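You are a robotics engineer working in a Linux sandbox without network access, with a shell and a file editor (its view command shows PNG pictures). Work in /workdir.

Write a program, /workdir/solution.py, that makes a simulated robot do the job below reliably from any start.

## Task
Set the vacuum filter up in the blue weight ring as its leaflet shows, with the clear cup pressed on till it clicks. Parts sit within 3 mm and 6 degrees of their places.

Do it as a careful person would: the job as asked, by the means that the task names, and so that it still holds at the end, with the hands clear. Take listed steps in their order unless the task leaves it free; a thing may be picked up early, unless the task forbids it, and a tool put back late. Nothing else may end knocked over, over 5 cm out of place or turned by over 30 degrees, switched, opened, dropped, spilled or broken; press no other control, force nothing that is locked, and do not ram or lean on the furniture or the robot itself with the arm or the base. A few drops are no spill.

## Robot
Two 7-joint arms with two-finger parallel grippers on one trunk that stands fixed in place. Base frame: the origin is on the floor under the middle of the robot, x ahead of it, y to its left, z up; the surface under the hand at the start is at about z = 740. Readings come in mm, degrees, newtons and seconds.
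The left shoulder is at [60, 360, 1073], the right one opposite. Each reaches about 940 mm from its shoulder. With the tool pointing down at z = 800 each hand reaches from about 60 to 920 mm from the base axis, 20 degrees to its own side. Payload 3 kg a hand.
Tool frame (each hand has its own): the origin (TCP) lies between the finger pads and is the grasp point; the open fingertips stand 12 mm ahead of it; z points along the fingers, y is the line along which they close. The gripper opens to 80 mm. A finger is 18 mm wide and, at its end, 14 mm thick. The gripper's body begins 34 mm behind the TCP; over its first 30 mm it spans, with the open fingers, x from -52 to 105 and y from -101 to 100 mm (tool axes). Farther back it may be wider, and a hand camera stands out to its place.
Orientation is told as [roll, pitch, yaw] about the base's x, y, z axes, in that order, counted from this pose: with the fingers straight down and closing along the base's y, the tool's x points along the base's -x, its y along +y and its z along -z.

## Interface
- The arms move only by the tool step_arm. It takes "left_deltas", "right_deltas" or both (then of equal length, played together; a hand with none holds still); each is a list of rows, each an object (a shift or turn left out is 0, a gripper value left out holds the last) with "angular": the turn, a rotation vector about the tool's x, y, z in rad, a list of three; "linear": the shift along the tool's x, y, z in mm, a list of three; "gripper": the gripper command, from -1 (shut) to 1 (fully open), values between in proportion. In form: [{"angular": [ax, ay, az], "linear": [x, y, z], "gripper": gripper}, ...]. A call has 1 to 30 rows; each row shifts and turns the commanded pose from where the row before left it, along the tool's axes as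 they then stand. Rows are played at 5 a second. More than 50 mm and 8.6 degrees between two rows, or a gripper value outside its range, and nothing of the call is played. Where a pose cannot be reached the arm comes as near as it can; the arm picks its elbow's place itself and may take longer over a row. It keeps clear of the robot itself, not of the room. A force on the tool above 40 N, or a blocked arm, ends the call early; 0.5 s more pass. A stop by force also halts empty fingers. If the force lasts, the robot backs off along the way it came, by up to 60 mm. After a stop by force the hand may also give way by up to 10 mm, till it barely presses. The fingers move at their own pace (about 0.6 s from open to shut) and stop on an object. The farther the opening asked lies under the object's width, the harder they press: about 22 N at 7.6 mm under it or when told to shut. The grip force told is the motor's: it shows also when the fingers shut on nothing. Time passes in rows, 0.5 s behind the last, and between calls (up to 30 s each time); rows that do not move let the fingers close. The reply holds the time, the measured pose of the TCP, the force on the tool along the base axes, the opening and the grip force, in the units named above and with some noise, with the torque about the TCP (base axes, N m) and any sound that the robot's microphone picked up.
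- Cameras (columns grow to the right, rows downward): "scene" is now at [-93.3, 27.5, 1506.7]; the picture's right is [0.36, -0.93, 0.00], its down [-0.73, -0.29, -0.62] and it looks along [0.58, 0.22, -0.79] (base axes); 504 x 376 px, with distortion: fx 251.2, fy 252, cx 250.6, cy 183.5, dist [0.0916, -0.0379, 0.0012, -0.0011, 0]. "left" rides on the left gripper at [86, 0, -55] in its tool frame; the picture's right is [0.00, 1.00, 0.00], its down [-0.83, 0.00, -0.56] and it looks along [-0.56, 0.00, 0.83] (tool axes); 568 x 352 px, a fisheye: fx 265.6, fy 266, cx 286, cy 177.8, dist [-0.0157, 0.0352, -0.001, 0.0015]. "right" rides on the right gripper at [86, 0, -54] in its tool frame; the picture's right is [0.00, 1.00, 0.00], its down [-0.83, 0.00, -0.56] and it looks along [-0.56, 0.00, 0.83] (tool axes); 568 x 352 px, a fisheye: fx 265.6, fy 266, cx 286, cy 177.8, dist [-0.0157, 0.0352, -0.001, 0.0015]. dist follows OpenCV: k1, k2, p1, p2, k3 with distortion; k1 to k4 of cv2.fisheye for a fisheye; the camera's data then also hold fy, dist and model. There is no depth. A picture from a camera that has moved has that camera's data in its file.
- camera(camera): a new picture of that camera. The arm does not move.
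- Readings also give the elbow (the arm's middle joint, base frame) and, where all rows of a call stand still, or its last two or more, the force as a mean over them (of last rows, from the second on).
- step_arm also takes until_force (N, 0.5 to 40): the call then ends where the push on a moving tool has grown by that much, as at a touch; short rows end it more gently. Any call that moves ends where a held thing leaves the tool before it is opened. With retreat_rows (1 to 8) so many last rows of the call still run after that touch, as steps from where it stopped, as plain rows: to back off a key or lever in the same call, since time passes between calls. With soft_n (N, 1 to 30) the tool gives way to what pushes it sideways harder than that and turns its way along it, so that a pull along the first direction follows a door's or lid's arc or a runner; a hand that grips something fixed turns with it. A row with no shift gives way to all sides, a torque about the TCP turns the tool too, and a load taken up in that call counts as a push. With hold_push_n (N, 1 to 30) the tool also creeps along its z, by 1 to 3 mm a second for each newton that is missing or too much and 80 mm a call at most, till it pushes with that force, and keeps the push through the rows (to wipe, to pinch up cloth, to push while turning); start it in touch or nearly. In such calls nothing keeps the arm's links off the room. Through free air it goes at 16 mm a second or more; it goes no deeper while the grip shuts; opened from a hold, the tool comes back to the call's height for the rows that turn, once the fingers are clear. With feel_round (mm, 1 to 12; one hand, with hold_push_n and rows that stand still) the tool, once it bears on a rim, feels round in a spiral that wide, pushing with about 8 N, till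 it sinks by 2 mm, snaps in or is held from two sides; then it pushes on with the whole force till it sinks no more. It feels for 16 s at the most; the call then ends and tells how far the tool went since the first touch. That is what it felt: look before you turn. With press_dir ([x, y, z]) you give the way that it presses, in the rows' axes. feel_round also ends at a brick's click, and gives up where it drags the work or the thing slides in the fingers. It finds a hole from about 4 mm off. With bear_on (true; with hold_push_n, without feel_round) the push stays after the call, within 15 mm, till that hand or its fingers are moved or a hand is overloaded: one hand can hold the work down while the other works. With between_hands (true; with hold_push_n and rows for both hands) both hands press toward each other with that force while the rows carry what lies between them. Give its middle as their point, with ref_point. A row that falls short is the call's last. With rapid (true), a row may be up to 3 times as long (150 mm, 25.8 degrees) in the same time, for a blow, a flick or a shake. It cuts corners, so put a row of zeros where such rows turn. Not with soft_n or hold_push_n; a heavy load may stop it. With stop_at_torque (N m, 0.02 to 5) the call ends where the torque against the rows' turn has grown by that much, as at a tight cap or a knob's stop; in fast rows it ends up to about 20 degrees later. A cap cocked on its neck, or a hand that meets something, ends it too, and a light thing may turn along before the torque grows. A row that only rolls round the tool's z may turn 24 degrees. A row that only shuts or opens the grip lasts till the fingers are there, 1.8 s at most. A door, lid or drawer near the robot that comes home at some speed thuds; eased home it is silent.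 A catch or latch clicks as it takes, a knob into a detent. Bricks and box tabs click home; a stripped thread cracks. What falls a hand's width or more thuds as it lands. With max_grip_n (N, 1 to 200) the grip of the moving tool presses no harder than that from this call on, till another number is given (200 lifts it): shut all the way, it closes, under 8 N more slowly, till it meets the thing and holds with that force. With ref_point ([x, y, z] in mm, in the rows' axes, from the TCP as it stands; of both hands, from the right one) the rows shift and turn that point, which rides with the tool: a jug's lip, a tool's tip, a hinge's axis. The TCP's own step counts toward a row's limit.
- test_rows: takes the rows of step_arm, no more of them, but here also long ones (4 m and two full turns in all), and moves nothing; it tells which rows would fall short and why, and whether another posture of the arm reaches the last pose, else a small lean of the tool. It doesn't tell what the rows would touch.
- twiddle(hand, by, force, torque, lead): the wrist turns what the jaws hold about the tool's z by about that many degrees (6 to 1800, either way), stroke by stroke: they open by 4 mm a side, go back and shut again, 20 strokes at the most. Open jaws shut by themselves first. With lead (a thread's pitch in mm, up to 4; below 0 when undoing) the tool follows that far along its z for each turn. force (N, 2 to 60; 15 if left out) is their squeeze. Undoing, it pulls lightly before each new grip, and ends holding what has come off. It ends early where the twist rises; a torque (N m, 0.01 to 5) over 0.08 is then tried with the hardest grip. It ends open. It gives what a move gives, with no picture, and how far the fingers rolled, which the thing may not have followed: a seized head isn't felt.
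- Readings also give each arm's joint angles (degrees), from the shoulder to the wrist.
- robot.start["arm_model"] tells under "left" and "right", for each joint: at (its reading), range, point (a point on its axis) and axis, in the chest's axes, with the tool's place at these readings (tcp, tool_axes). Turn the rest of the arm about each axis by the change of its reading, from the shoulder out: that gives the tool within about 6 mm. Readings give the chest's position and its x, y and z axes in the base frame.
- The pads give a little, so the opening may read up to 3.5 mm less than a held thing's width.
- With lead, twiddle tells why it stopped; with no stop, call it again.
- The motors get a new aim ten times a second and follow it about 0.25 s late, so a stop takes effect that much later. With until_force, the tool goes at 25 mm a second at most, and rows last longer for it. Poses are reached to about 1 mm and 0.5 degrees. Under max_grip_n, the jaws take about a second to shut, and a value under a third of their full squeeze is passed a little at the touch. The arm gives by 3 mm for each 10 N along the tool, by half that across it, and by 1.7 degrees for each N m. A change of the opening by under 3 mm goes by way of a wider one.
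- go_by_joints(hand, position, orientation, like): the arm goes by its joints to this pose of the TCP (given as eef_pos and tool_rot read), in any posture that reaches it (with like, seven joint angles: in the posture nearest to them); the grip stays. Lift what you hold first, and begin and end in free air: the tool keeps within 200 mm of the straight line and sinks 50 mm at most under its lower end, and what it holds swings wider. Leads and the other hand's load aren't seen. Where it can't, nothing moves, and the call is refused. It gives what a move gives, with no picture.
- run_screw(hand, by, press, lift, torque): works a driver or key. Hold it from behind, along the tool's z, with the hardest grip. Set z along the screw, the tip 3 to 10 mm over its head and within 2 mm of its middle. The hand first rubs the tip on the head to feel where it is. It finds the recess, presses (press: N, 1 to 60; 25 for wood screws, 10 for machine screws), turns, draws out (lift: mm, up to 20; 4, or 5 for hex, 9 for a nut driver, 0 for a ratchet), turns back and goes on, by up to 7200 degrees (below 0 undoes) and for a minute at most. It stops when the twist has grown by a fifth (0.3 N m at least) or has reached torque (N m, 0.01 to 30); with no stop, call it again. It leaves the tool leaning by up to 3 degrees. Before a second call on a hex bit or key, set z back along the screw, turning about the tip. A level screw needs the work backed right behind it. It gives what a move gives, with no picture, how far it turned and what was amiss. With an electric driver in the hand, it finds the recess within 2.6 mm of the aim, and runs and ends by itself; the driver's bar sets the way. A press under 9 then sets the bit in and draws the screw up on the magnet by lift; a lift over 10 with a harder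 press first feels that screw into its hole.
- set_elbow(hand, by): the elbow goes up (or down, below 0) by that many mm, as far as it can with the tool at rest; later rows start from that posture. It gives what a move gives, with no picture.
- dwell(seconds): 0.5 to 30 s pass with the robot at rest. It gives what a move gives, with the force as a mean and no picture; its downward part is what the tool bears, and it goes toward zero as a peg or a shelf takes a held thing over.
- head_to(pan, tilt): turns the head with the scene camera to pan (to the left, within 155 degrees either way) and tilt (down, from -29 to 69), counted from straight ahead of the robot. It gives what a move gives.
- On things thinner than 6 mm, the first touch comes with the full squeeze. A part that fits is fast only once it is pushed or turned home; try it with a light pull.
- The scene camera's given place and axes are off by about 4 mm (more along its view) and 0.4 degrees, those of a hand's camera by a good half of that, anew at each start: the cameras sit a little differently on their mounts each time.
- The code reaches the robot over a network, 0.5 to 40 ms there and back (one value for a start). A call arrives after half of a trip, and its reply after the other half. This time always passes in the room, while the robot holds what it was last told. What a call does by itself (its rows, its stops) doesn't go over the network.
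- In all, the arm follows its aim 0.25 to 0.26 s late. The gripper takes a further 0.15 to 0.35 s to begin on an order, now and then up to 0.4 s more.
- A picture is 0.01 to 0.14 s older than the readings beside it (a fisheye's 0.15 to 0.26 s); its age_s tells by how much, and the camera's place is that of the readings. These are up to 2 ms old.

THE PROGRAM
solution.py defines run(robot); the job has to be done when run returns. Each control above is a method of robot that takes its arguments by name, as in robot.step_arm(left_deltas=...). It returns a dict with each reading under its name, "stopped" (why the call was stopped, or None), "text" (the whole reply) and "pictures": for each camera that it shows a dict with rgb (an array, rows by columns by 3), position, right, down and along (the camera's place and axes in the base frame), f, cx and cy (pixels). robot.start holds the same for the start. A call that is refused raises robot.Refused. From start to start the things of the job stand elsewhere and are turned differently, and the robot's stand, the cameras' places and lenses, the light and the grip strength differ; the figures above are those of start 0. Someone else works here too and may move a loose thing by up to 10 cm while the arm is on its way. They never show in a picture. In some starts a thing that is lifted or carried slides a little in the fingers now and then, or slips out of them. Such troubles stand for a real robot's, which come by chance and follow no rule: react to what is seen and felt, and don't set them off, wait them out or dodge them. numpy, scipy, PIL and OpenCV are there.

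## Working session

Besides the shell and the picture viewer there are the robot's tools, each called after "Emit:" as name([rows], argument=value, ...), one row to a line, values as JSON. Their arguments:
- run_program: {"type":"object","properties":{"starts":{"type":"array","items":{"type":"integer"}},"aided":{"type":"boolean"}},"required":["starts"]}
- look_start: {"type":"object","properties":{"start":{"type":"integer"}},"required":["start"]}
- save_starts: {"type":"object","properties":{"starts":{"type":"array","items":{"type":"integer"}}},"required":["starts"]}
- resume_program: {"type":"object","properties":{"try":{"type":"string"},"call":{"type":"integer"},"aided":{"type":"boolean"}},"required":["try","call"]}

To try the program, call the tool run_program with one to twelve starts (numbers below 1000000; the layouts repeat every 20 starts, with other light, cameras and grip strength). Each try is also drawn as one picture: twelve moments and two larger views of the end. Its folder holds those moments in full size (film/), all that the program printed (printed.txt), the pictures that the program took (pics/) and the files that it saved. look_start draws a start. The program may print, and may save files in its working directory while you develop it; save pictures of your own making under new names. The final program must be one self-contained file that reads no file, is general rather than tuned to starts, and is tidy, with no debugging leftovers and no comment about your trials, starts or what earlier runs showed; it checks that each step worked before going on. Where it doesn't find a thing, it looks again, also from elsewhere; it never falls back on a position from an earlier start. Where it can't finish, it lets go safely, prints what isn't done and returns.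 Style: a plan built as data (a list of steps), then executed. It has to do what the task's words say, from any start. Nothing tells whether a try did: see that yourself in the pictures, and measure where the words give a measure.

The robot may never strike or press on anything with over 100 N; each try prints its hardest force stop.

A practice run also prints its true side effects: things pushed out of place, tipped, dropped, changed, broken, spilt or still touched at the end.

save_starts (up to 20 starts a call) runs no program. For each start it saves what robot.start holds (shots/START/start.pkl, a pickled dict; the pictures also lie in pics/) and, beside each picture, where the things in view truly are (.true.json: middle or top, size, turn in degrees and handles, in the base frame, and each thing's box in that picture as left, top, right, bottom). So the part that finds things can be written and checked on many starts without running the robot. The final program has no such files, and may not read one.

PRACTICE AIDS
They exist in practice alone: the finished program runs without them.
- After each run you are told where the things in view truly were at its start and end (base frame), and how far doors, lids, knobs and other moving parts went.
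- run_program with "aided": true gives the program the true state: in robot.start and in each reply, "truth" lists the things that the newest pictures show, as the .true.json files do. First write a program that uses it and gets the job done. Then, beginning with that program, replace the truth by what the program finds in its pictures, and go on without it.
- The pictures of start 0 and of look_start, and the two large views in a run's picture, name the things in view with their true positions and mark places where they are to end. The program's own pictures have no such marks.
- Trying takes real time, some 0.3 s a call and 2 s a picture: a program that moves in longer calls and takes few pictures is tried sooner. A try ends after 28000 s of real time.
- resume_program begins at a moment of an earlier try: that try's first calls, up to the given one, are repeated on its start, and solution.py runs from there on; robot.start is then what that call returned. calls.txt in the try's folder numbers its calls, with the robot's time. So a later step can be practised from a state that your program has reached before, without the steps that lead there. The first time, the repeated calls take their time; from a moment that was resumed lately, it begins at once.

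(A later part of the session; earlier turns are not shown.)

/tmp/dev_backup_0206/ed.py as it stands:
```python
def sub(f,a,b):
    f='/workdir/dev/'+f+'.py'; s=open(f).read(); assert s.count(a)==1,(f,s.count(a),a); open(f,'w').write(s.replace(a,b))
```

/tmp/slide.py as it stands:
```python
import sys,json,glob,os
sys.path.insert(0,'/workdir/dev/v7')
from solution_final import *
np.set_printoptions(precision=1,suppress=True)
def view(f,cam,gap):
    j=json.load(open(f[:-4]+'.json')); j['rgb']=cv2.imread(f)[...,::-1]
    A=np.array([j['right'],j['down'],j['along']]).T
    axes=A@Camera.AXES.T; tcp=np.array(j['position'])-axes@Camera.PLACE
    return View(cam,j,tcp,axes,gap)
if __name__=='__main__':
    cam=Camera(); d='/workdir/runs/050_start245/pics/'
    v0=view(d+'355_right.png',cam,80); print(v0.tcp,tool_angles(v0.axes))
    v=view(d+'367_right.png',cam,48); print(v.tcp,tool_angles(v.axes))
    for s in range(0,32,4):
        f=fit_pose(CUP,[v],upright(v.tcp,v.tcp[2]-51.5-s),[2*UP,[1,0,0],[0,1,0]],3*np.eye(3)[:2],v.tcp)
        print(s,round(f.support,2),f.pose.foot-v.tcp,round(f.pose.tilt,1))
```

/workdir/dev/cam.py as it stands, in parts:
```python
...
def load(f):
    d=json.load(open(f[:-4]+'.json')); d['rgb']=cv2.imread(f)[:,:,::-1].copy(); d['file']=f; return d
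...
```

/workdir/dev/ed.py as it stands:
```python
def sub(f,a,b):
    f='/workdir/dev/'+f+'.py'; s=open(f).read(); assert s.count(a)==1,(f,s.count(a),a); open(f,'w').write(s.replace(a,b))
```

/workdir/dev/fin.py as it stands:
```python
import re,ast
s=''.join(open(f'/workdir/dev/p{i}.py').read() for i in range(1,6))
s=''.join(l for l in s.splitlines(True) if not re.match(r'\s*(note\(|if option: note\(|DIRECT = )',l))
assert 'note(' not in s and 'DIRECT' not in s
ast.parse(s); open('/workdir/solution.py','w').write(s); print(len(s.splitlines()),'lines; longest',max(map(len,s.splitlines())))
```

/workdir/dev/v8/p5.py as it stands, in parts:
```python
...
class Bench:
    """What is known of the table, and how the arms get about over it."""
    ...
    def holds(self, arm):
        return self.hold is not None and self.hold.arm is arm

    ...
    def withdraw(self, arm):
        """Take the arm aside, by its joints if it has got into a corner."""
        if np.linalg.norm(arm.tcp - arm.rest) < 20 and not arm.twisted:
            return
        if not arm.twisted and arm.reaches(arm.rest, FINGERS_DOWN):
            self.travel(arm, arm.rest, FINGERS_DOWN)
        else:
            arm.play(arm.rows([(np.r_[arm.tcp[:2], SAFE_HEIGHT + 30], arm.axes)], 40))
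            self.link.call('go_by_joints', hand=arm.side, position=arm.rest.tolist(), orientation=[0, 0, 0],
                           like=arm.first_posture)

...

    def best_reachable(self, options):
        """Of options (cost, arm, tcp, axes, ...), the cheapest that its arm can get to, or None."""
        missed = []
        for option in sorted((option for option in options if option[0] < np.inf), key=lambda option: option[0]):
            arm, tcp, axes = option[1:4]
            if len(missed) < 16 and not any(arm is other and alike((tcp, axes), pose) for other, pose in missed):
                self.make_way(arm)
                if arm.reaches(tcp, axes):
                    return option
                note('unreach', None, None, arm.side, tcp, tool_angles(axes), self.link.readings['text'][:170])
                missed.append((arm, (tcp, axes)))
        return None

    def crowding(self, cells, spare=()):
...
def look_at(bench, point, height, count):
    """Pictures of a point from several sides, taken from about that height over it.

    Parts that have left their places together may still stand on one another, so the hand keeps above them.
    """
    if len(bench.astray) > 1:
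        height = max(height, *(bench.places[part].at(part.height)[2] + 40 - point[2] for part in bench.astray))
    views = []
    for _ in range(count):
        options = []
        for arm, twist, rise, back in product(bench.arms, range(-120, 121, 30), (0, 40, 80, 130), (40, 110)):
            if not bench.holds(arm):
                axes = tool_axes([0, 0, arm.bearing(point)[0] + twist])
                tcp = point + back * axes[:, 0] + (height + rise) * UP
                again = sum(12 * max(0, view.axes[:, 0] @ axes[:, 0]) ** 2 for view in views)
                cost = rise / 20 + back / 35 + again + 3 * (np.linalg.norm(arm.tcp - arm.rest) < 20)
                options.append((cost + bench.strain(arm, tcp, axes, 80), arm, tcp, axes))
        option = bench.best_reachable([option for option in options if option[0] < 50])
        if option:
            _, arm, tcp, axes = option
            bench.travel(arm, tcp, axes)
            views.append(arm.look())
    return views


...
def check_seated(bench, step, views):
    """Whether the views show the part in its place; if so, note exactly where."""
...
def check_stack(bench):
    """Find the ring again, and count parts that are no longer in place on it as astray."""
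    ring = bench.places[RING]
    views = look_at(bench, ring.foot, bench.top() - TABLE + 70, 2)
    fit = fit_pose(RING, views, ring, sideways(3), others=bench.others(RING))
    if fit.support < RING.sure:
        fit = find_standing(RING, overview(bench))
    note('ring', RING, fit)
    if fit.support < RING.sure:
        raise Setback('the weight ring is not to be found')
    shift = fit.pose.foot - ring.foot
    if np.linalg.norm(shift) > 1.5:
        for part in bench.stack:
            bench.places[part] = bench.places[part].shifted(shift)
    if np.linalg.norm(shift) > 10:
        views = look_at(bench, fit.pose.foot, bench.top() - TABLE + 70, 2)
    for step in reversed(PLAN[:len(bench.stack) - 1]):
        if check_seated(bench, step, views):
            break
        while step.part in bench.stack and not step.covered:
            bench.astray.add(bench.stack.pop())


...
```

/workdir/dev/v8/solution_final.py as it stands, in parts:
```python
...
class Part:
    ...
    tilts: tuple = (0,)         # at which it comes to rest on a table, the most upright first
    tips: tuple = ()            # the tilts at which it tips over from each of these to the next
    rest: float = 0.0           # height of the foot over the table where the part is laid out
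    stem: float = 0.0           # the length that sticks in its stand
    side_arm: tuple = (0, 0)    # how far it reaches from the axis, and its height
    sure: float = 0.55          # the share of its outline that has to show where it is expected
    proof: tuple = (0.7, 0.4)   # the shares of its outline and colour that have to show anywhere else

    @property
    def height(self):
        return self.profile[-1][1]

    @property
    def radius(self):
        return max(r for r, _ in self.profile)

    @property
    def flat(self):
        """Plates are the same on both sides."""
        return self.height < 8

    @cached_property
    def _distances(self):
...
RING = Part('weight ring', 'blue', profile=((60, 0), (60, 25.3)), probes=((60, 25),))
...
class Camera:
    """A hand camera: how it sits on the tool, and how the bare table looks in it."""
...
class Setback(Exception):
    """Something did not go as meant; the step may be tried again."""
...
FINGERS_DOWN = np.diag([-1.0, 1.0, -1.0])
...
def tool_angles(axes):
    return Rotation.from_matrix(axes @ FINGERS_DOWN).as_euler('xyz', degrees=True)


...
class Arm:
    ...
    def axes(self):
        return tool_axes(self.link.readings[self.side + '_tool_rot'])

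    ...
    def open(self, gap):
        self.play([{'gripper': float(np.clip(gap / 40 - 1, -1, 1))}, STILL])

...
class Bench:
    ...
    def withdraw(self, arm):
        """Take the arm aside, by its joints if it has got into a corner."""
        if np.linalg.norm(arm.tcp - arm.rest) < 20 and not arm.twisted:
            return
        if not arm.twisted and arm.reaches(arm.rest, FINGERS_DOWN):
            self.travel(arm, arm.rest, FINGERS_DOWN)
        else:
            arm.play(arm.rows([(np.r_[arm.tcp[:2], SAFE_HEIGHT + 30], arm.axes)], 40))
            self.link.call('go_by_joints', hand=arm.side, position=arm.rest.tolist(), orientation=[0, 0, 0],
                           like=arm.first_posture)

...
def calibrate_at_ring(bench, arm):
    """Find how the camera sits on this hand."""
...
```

View /tmp/m.png

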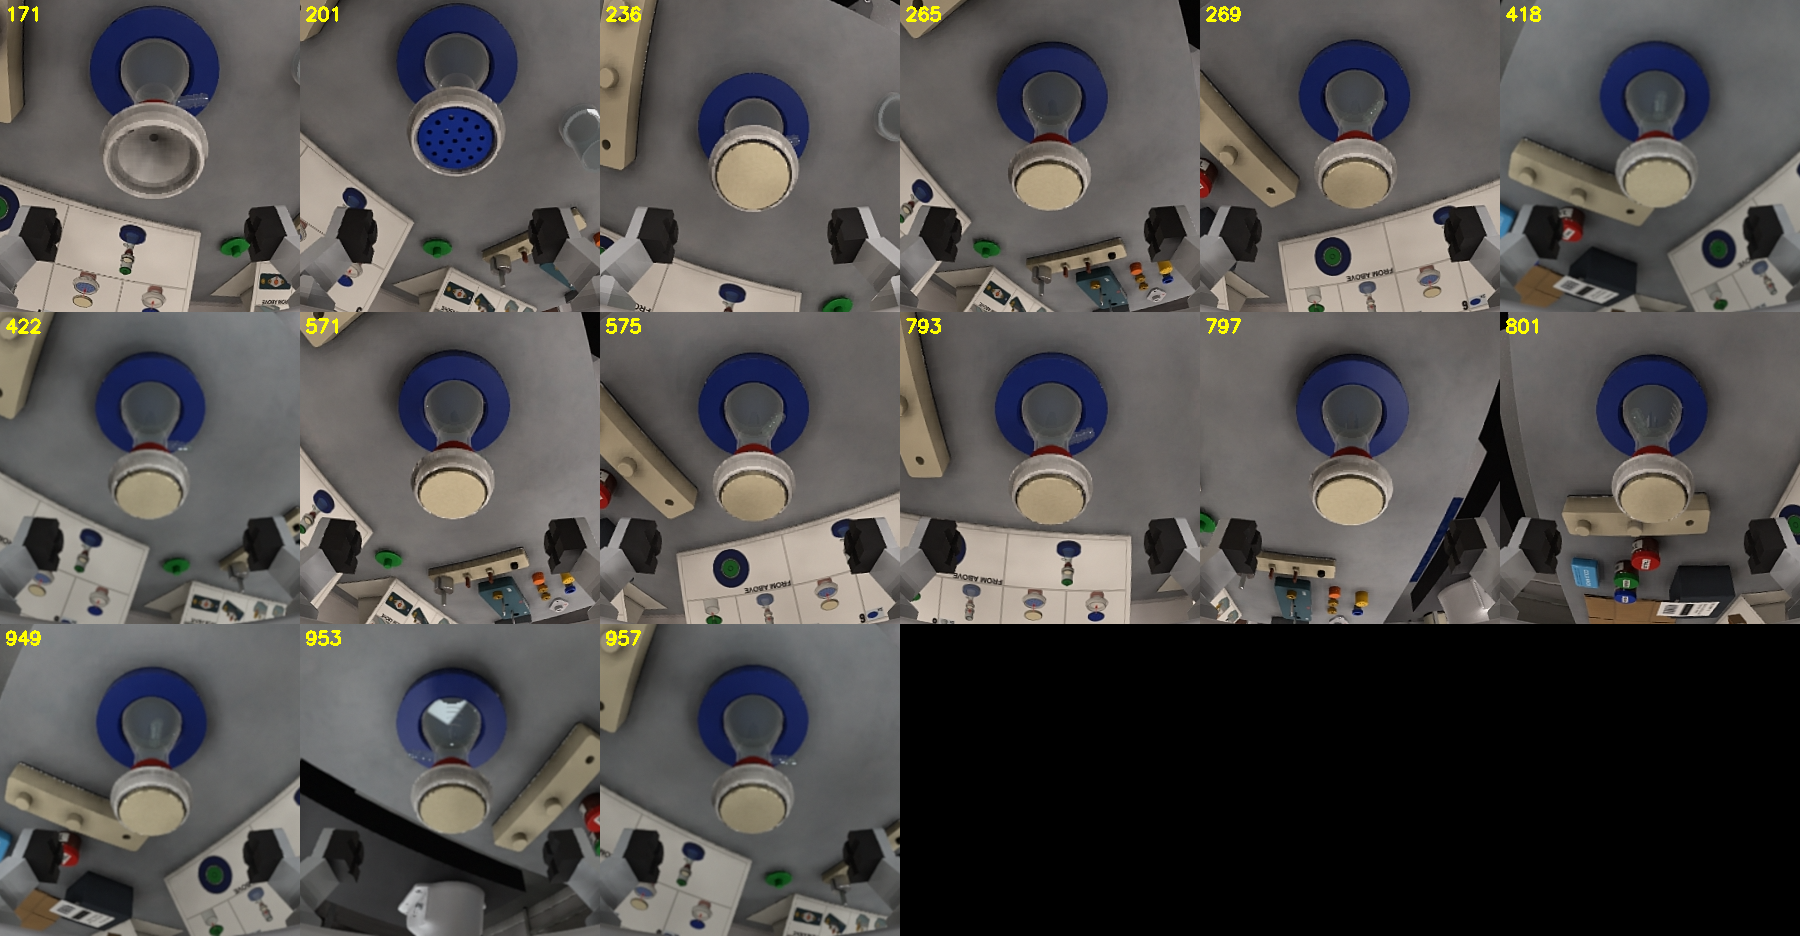

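```bash
cd /workdir/dev; python3 - <<'E'
from ed import sub
sub('p4','''        self.first_posture = list(link.readings[side + '_joint angles'])
''','''        self.first_posture = list(link.readings[side + '_joint angles'])
        self.offset = np.zeros(3)  # added to its readings so that both arms agree at the ring
''')
sub('p4','''_eef_pos'], float)
''','''_eef_pos'], float) + self.offset
''')
sub('p5','''    """Find how the camera sits on this hand."""
''','''    """Find how the camera sits on this hand; return where the hand sees the ring."""
''')
sub('p5','''        raise Setback('the weight ring is not where it was seen')
    bench.places[RING] = fit.pose
''','''        raise Setback('the weight ring is not where it was seen')
    return fit.pose
''')
sub('p5','''    """Find all parts and the clutter, and calibrate the hand cameras."""
''','''    """Find all parts and the clutter, calibrate the hand cameras and bring the arms to agree."""
''')
sub('p5','''    for arm in bench.arms[::-1]:
        calibrate_at_ring(bench, arm)
''','''    left, right = bench.arms
    bench.places[RING] = calibrate_at_ring(bench, right)
    left.offset = bench.places[RING].foot - calibrate_at_ring(bench, left).foot
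    for view in views:
        if view.camera is left.camera:
            view.tcp += left.offset
''')
E
python3 fin.py; mkdir -p v9; cp p?.py v9/; cp ../solution.py v9/solution_final.py; diff v8/solution_final.py v9/solution_final.py; python3 - <<'E'
import glob,re,numpy as np
D=[]
for f in sorted(glob.glob('/workdir/runs/0[345]*/notes.txt')):
    c=[np.array(m.split()[:2],float) for m in re.findall(r' cal .*?foot \[(.*?)\]',open(f).read())]
    if len(c)>=2: D.append(np.linalg.norm(c[-1]-c[-2]))
print(len(D),np.percentile(D,[50,90,100]))
E
```

```text
1668 lines; longest 120
701a702
>         self.offset = np.zeros(3)  # added to its readings so that both arms agree at the ring
705c706
<         return np.array(self.link.readings[self.side + '_eef_pos'], float)
---
>         return np.array(self.link.readings[self.side + '_eef_pos'], float) + self.offset
1096c1097
<     """Find how the camera sits on this hand."""
---
>     """Find how the camera sits on this hand; return where the hand sees the ring."""
1109c1110
<     bench.places[RING] = fit.pose
---
>     return fit.pose
1113c1114
<     """Find all parts and the clutter, and calibrate the hand cameras."""
---
>     """Find all parts and the clutter, calibrate the hand cameras and bring the arms to agree."""
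1120,1121c1121,1126
<     for arm in bench.arms[::-1]:
<         calibrate_at_ring(bench, arm)
---
>     left, right = bench.arms
>     bench.places[RING] = calibrate_at_ring(bench, right)
>     left.offset = bench.places[RING].foot - calibrate_at_ring(bench, left).foot
>     for view in views:
>         if view.camera is left.camera:
>             view.tcp += left.offset
83 [0.2236068  0.40984845 0.78102497]
```

```bash
cd /workdir/dev; cp v8/p?.py .; python3 fin.py; cmp ../solution.py v8/solution_final.py && echo same; rm -r v9; cd /workdir/runs/052_start254; cat > /tmp/x254.py <<'E'
import sys; sys.path.insert(0,'/tmp')
from slide import *
fs=sorted(glob.glob('pics/*.png'),key=lambda f:int(os.path.basename(f).split('_')[0]))[3:]
L=[l.split() for l in open('calls.txt')]
calls=[int(l[0]) for l in L if 'camera' in l]
ims=[]
for i in range(118,133):
    f=fs[i]; j=json.load(open(f[:-4]+'.json'))
    A=np.array([j['right'],j['down'],j['along']]).T; axes=A@Camera.AXES.T; tcp=np.array(j['position'])-axes@Camera.PLACE
    print(i,calls[i],f,tcp,tool_angles(axes),'think',round(float(L[calls[i]][1])-float(L[calls[i]-1][1]),1))
    if i>=123:
        im=cv2.imread(f); cv2.putText(im,str(calls[i]),(5,20),0,0.6,(0,255,255),2); ims.append(im)
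cv2.imwrite('/tmp/m.png',np.vstack([np.hstack(ims[i:i+3]) for i in range(0,9,3)]))
E
python3 /tmp/x254.py
```

```text
1663 lines; longest 120
same
118 688 pics/748_right.png [ 405.8 -375.7  864.3] [  0.1  -0.  133.4] think 0.1
119 696 pics/757_left.png [ 394.8 -207.6  867.4] [  -0.    -0.  -127.7] think 14.1
120 702 pics/763_left.png [389.5 445.1 865.8] [   0.1    0.2 -122.2] think 0.1
121 710 pics/771_right.png [351.  239.  865.3] [-0.2 -0.1 98.9] think 0.0
122 714 pics/775_right.png [295.8 247.8 863.8] [ 0.2  0.1 69.3] think 13.4
123 757 pics/819_left.png [ 379.6  380.9 1070.9] [ 0.1  7.7 15. ] think 2.4
124 760 pics/822_left.png [ 619.3  382.9 1069.5] [-0.   8.  15.2] think 2.6
125 763 pics/825_left.png [ 619.6   99.9 1071.4] [-0.   8.  15.2] think 0.7
126 769 pics/831_right.png [ 381.2   98.6 1068.3] [ 0.1  7.9 14.9] think 2.5
127 772 pics/834_right.png [ 382.3 -178.5 1067.3] [ 0.1  7.8 15.4] think 2.2
128 775 pics/837_right.png [ 622.  -182.1 1069.3] [-0.2  7.9 14.9] think 0.6
129 780 pics/842_right.png [ 386.2 -147.9  934.5] [ 0.2  0.1 66.4] think 0.2
130 784 pics/846_right.png [365.8 -94.3 933.3] [ -0.2   0.1 -23.4] think 0.2
131 788 pics/850_right.png [ 438.5 -126.7  933.9] [  0.   -0.1 155.9] think 13.9
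132 793 pics/856_right.png [ 363.6 -113.2  960.5] [0.1 0.  6.1] think 0.2
```

View /tmp/m.png

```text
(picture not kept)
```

```bash
cd /workdir; cmp solution.py dev/v8/solution_final.py && echo "solution = v8"; sed -n '700,758p' runs/052_start254/calls.txt | tr '\n' ';'
```

```text
solution = v8
700 1250.0 s step_arm;701 1251.1 s dwell;702 1251.1 s camera;703 1251.2 s test_rows;704 1253.3 s step_arm;705 1257.6 s step_arm;706 1257.6 s test_rows;707 1263.7 s step_arm;708 1265.8 s step_arm;709 1266.9 s dwell;710 1267.0 s camera;711 1267.0 s test_rows;712 1269.0 s step_arm;713 1270.1 s dwell;714 1270.1 s camera;715 1283.5 s step_arm;716 1284.4 s step_arm;717 1285.9 s step_arm;718 1286.8 s step_arm;719 1287.0 s test_rows;720 1287.0 s test_rows;721 1287.1 s test_rows;722 1287.1 s test_rows;723 1287.1 s test_rows;724 1287.1 s test_rows;725 1287.1 s test_rows;726 1287.1 s test_rows;727 1287.2 s test_rows;728 1287.2 s test_rows;729 1287.2 s test_rows;730 1287.2 s test_rows;731 1287.2 s test_rows;732 1287.2 s test_rows;733 1287.2 s test_rows;734 1287.2 s test_rows;735 1287.5 s test_rows;736 1287.5 s test_rows;737 1287.5 s test_rows;738 1287.5 s test_rows;739 1287.5 s test_rows;740 1287.5 s test_rows;741 1287.5 s test_rows;742 1287.5 s test_rows;743 1287.6 s test_rows;744 1287.6 s test_rows;745 1287.6 s test_rows;746 1287.6 s test_rows;747 1287.6 s test_rows;748 1287.6 s test_rows;749 1287.6 s test_rows;750 1287.7 s test_rows;751 1287.7 s test_rows;752 1288.8 s step_arm;753 1292.1 s go_by_joints;754 1293.8 s step_arm;755 1294.9 s step_arm;756 1296.0 s dwell;757 1296.0 s camera;758 1298.4 s step_arm;
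```

```bash
cd /workdir/dev; python3 - <<'E'
from ed import sub
sub('p4','''    @property
    def twisted(self):
''','''    @property
    def parked(self):
        return np.linalg.norm(self.tcp - self.rest) < 20

    @property
    def twisted(self):
''')
sub('p5','''        if np.linalg.norm(arm.tcp - arm.rest) < 20 and not arm.twisted:
''','''        if arm.parked and not arm.twisted:
''')
sub('p5','''3 * (np.linalg.norm(arm.tcp - arm.rest) < 20)''','''3 * arm.parked''')
sub('p5','''    def best_reachable(self, options):
        """Of options (cost, arm, tcp, axes, ...), the cheapest that its arm can get to, or None."""
''','''    def best_reachable(self, options, retry=True):
        """Of options (cost, arm, tcp, axes, ...), the cheapest that its arm can get to, or None.

        A free arm that gets to none from its present posture tries again from its place of rest.
        """
''')
sub('p5','''                missed.append((arm, (tcp, axes)))
''','''                missed.append((arm, (tcp, axes)))
@@''')
s=open('p5.py').read(); a=s.index('@@'); b=s.index('        return None\n',a)
s=s[:a]+s[a+2:b]+'''        for arm, _ in missed if retry else ():
            if not self.holds(arm) and not arm.parked:
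                self.withdraw(arm)
                return self.best_reachable(options, retry=False)
'''+s[b:]
open('p5.py','w').write(s)
sub('p5','''    """Find the ring again, and count parts that are no longer in place on it as astray."""
''','''    """Find the ring again, and count parts as astray if pictures show them no longer in place on it."""
''')
sub('p5','''        if check_seated(bench, step, views):
            break
''','''        if not views or check_seated(bench, step, views):
            break
''')
E
python3 fin.py; mkdir -p v9; cp p?.py v9/; cp ../solution.py v9/solution_final.py; diff v8/solution_final.py v9/solution_final.py; cd ..; python3 -B - <<'E'
from solution import *
from types import SimpleNamespace as NS
class R:
    Refused=RuntimeError
    def __init__(s):
        s.start={}; s.log=[]
        for side,p in (('left',[380,500,1080]),('right',[296,248,924])):
            s.start.update({side+'_eef_pos':p,side+'_tool_rot':[0,0,0],side+'_finger_gap':80,side+'_joint angles':[0]*7}); s.free=False
    def test_rows(s,**k): s.log.append('test'); return {'text':'ok' if s.free else 'would fall short'}
    def step_arm(s,**k): s.log.append('step'); return {'stopped':None}
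    def go_by_joints(s,hand,position,**k): s.log.append('joints'); s.free=s.after; return {hand+'_eef_pos':position}
for after in (True,False):
    r=R(); r.after=after; b=Bench(r)
    o=b.best_reachable([(i,b.arms[1],np.array([400,-100+40*i,960.]),FINGERS_DOWN) for i in range(3)])
    print(o and o[0],r.log,3*b.arms[1].parked)
E
```

```text
1674 lines; longest 120
715a716,719
>     def parked(self):
>         return np.linalg.norm(self.tcp - self.rest) < 20
> 
>     @property
999c1003
<         if np.linalg.norm(arm.tcp - arm.rest) < 20 and not arm.twisted:
---
>         if arm.parked and not arm.twisted:
1016,1017c1020,1024
<     def best_reachable(self, options):
<         """Of options (cost, arm, tcp, axes, ...), the cheapest that its arm can get to, or None."""
---
>     def best_reachable(self, options, retry=True):
>         """Of options (cost, arm, tcp, axes, ...), the cheapest that its arm can get to, or None.
> 
>         A free arm that gets to none from its present posture tries again from its place of rest.
>         """
1025a1033,1036
>         for arm, _ in missed if retry else ():
>             if not self.holds(arm) and not arm.parked:
>                 self.withdraw(arm)
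>                 return self.best_reachable(options, retry=False)
1075c1086
<                 cost = rise / 20 + back / 35 + again + 3 * (np.linalg.norm(arm.tcp - arm.rest) < 20)
---
>                 cost = rise / 20 + back / 35 + again + 3 * arm.parked
1205c1216
<     """Find the ring again, and count parts that are no longer in place on it as astray."""
---
>     """Find the ring again, and count parts as astray if pictures show them no longer in place on it."""
1220c1231
<         if check_seated(bench, step, views):
---
>         if not views or check_seated(bench, step, views):
0 ['test', 'test', 'test', 'test', 'step', 'joints', 'test'] 3
None ['test', 'test', 'test', 'test', 'step', 'joints', 'test', 'test', 'test'] 3
```

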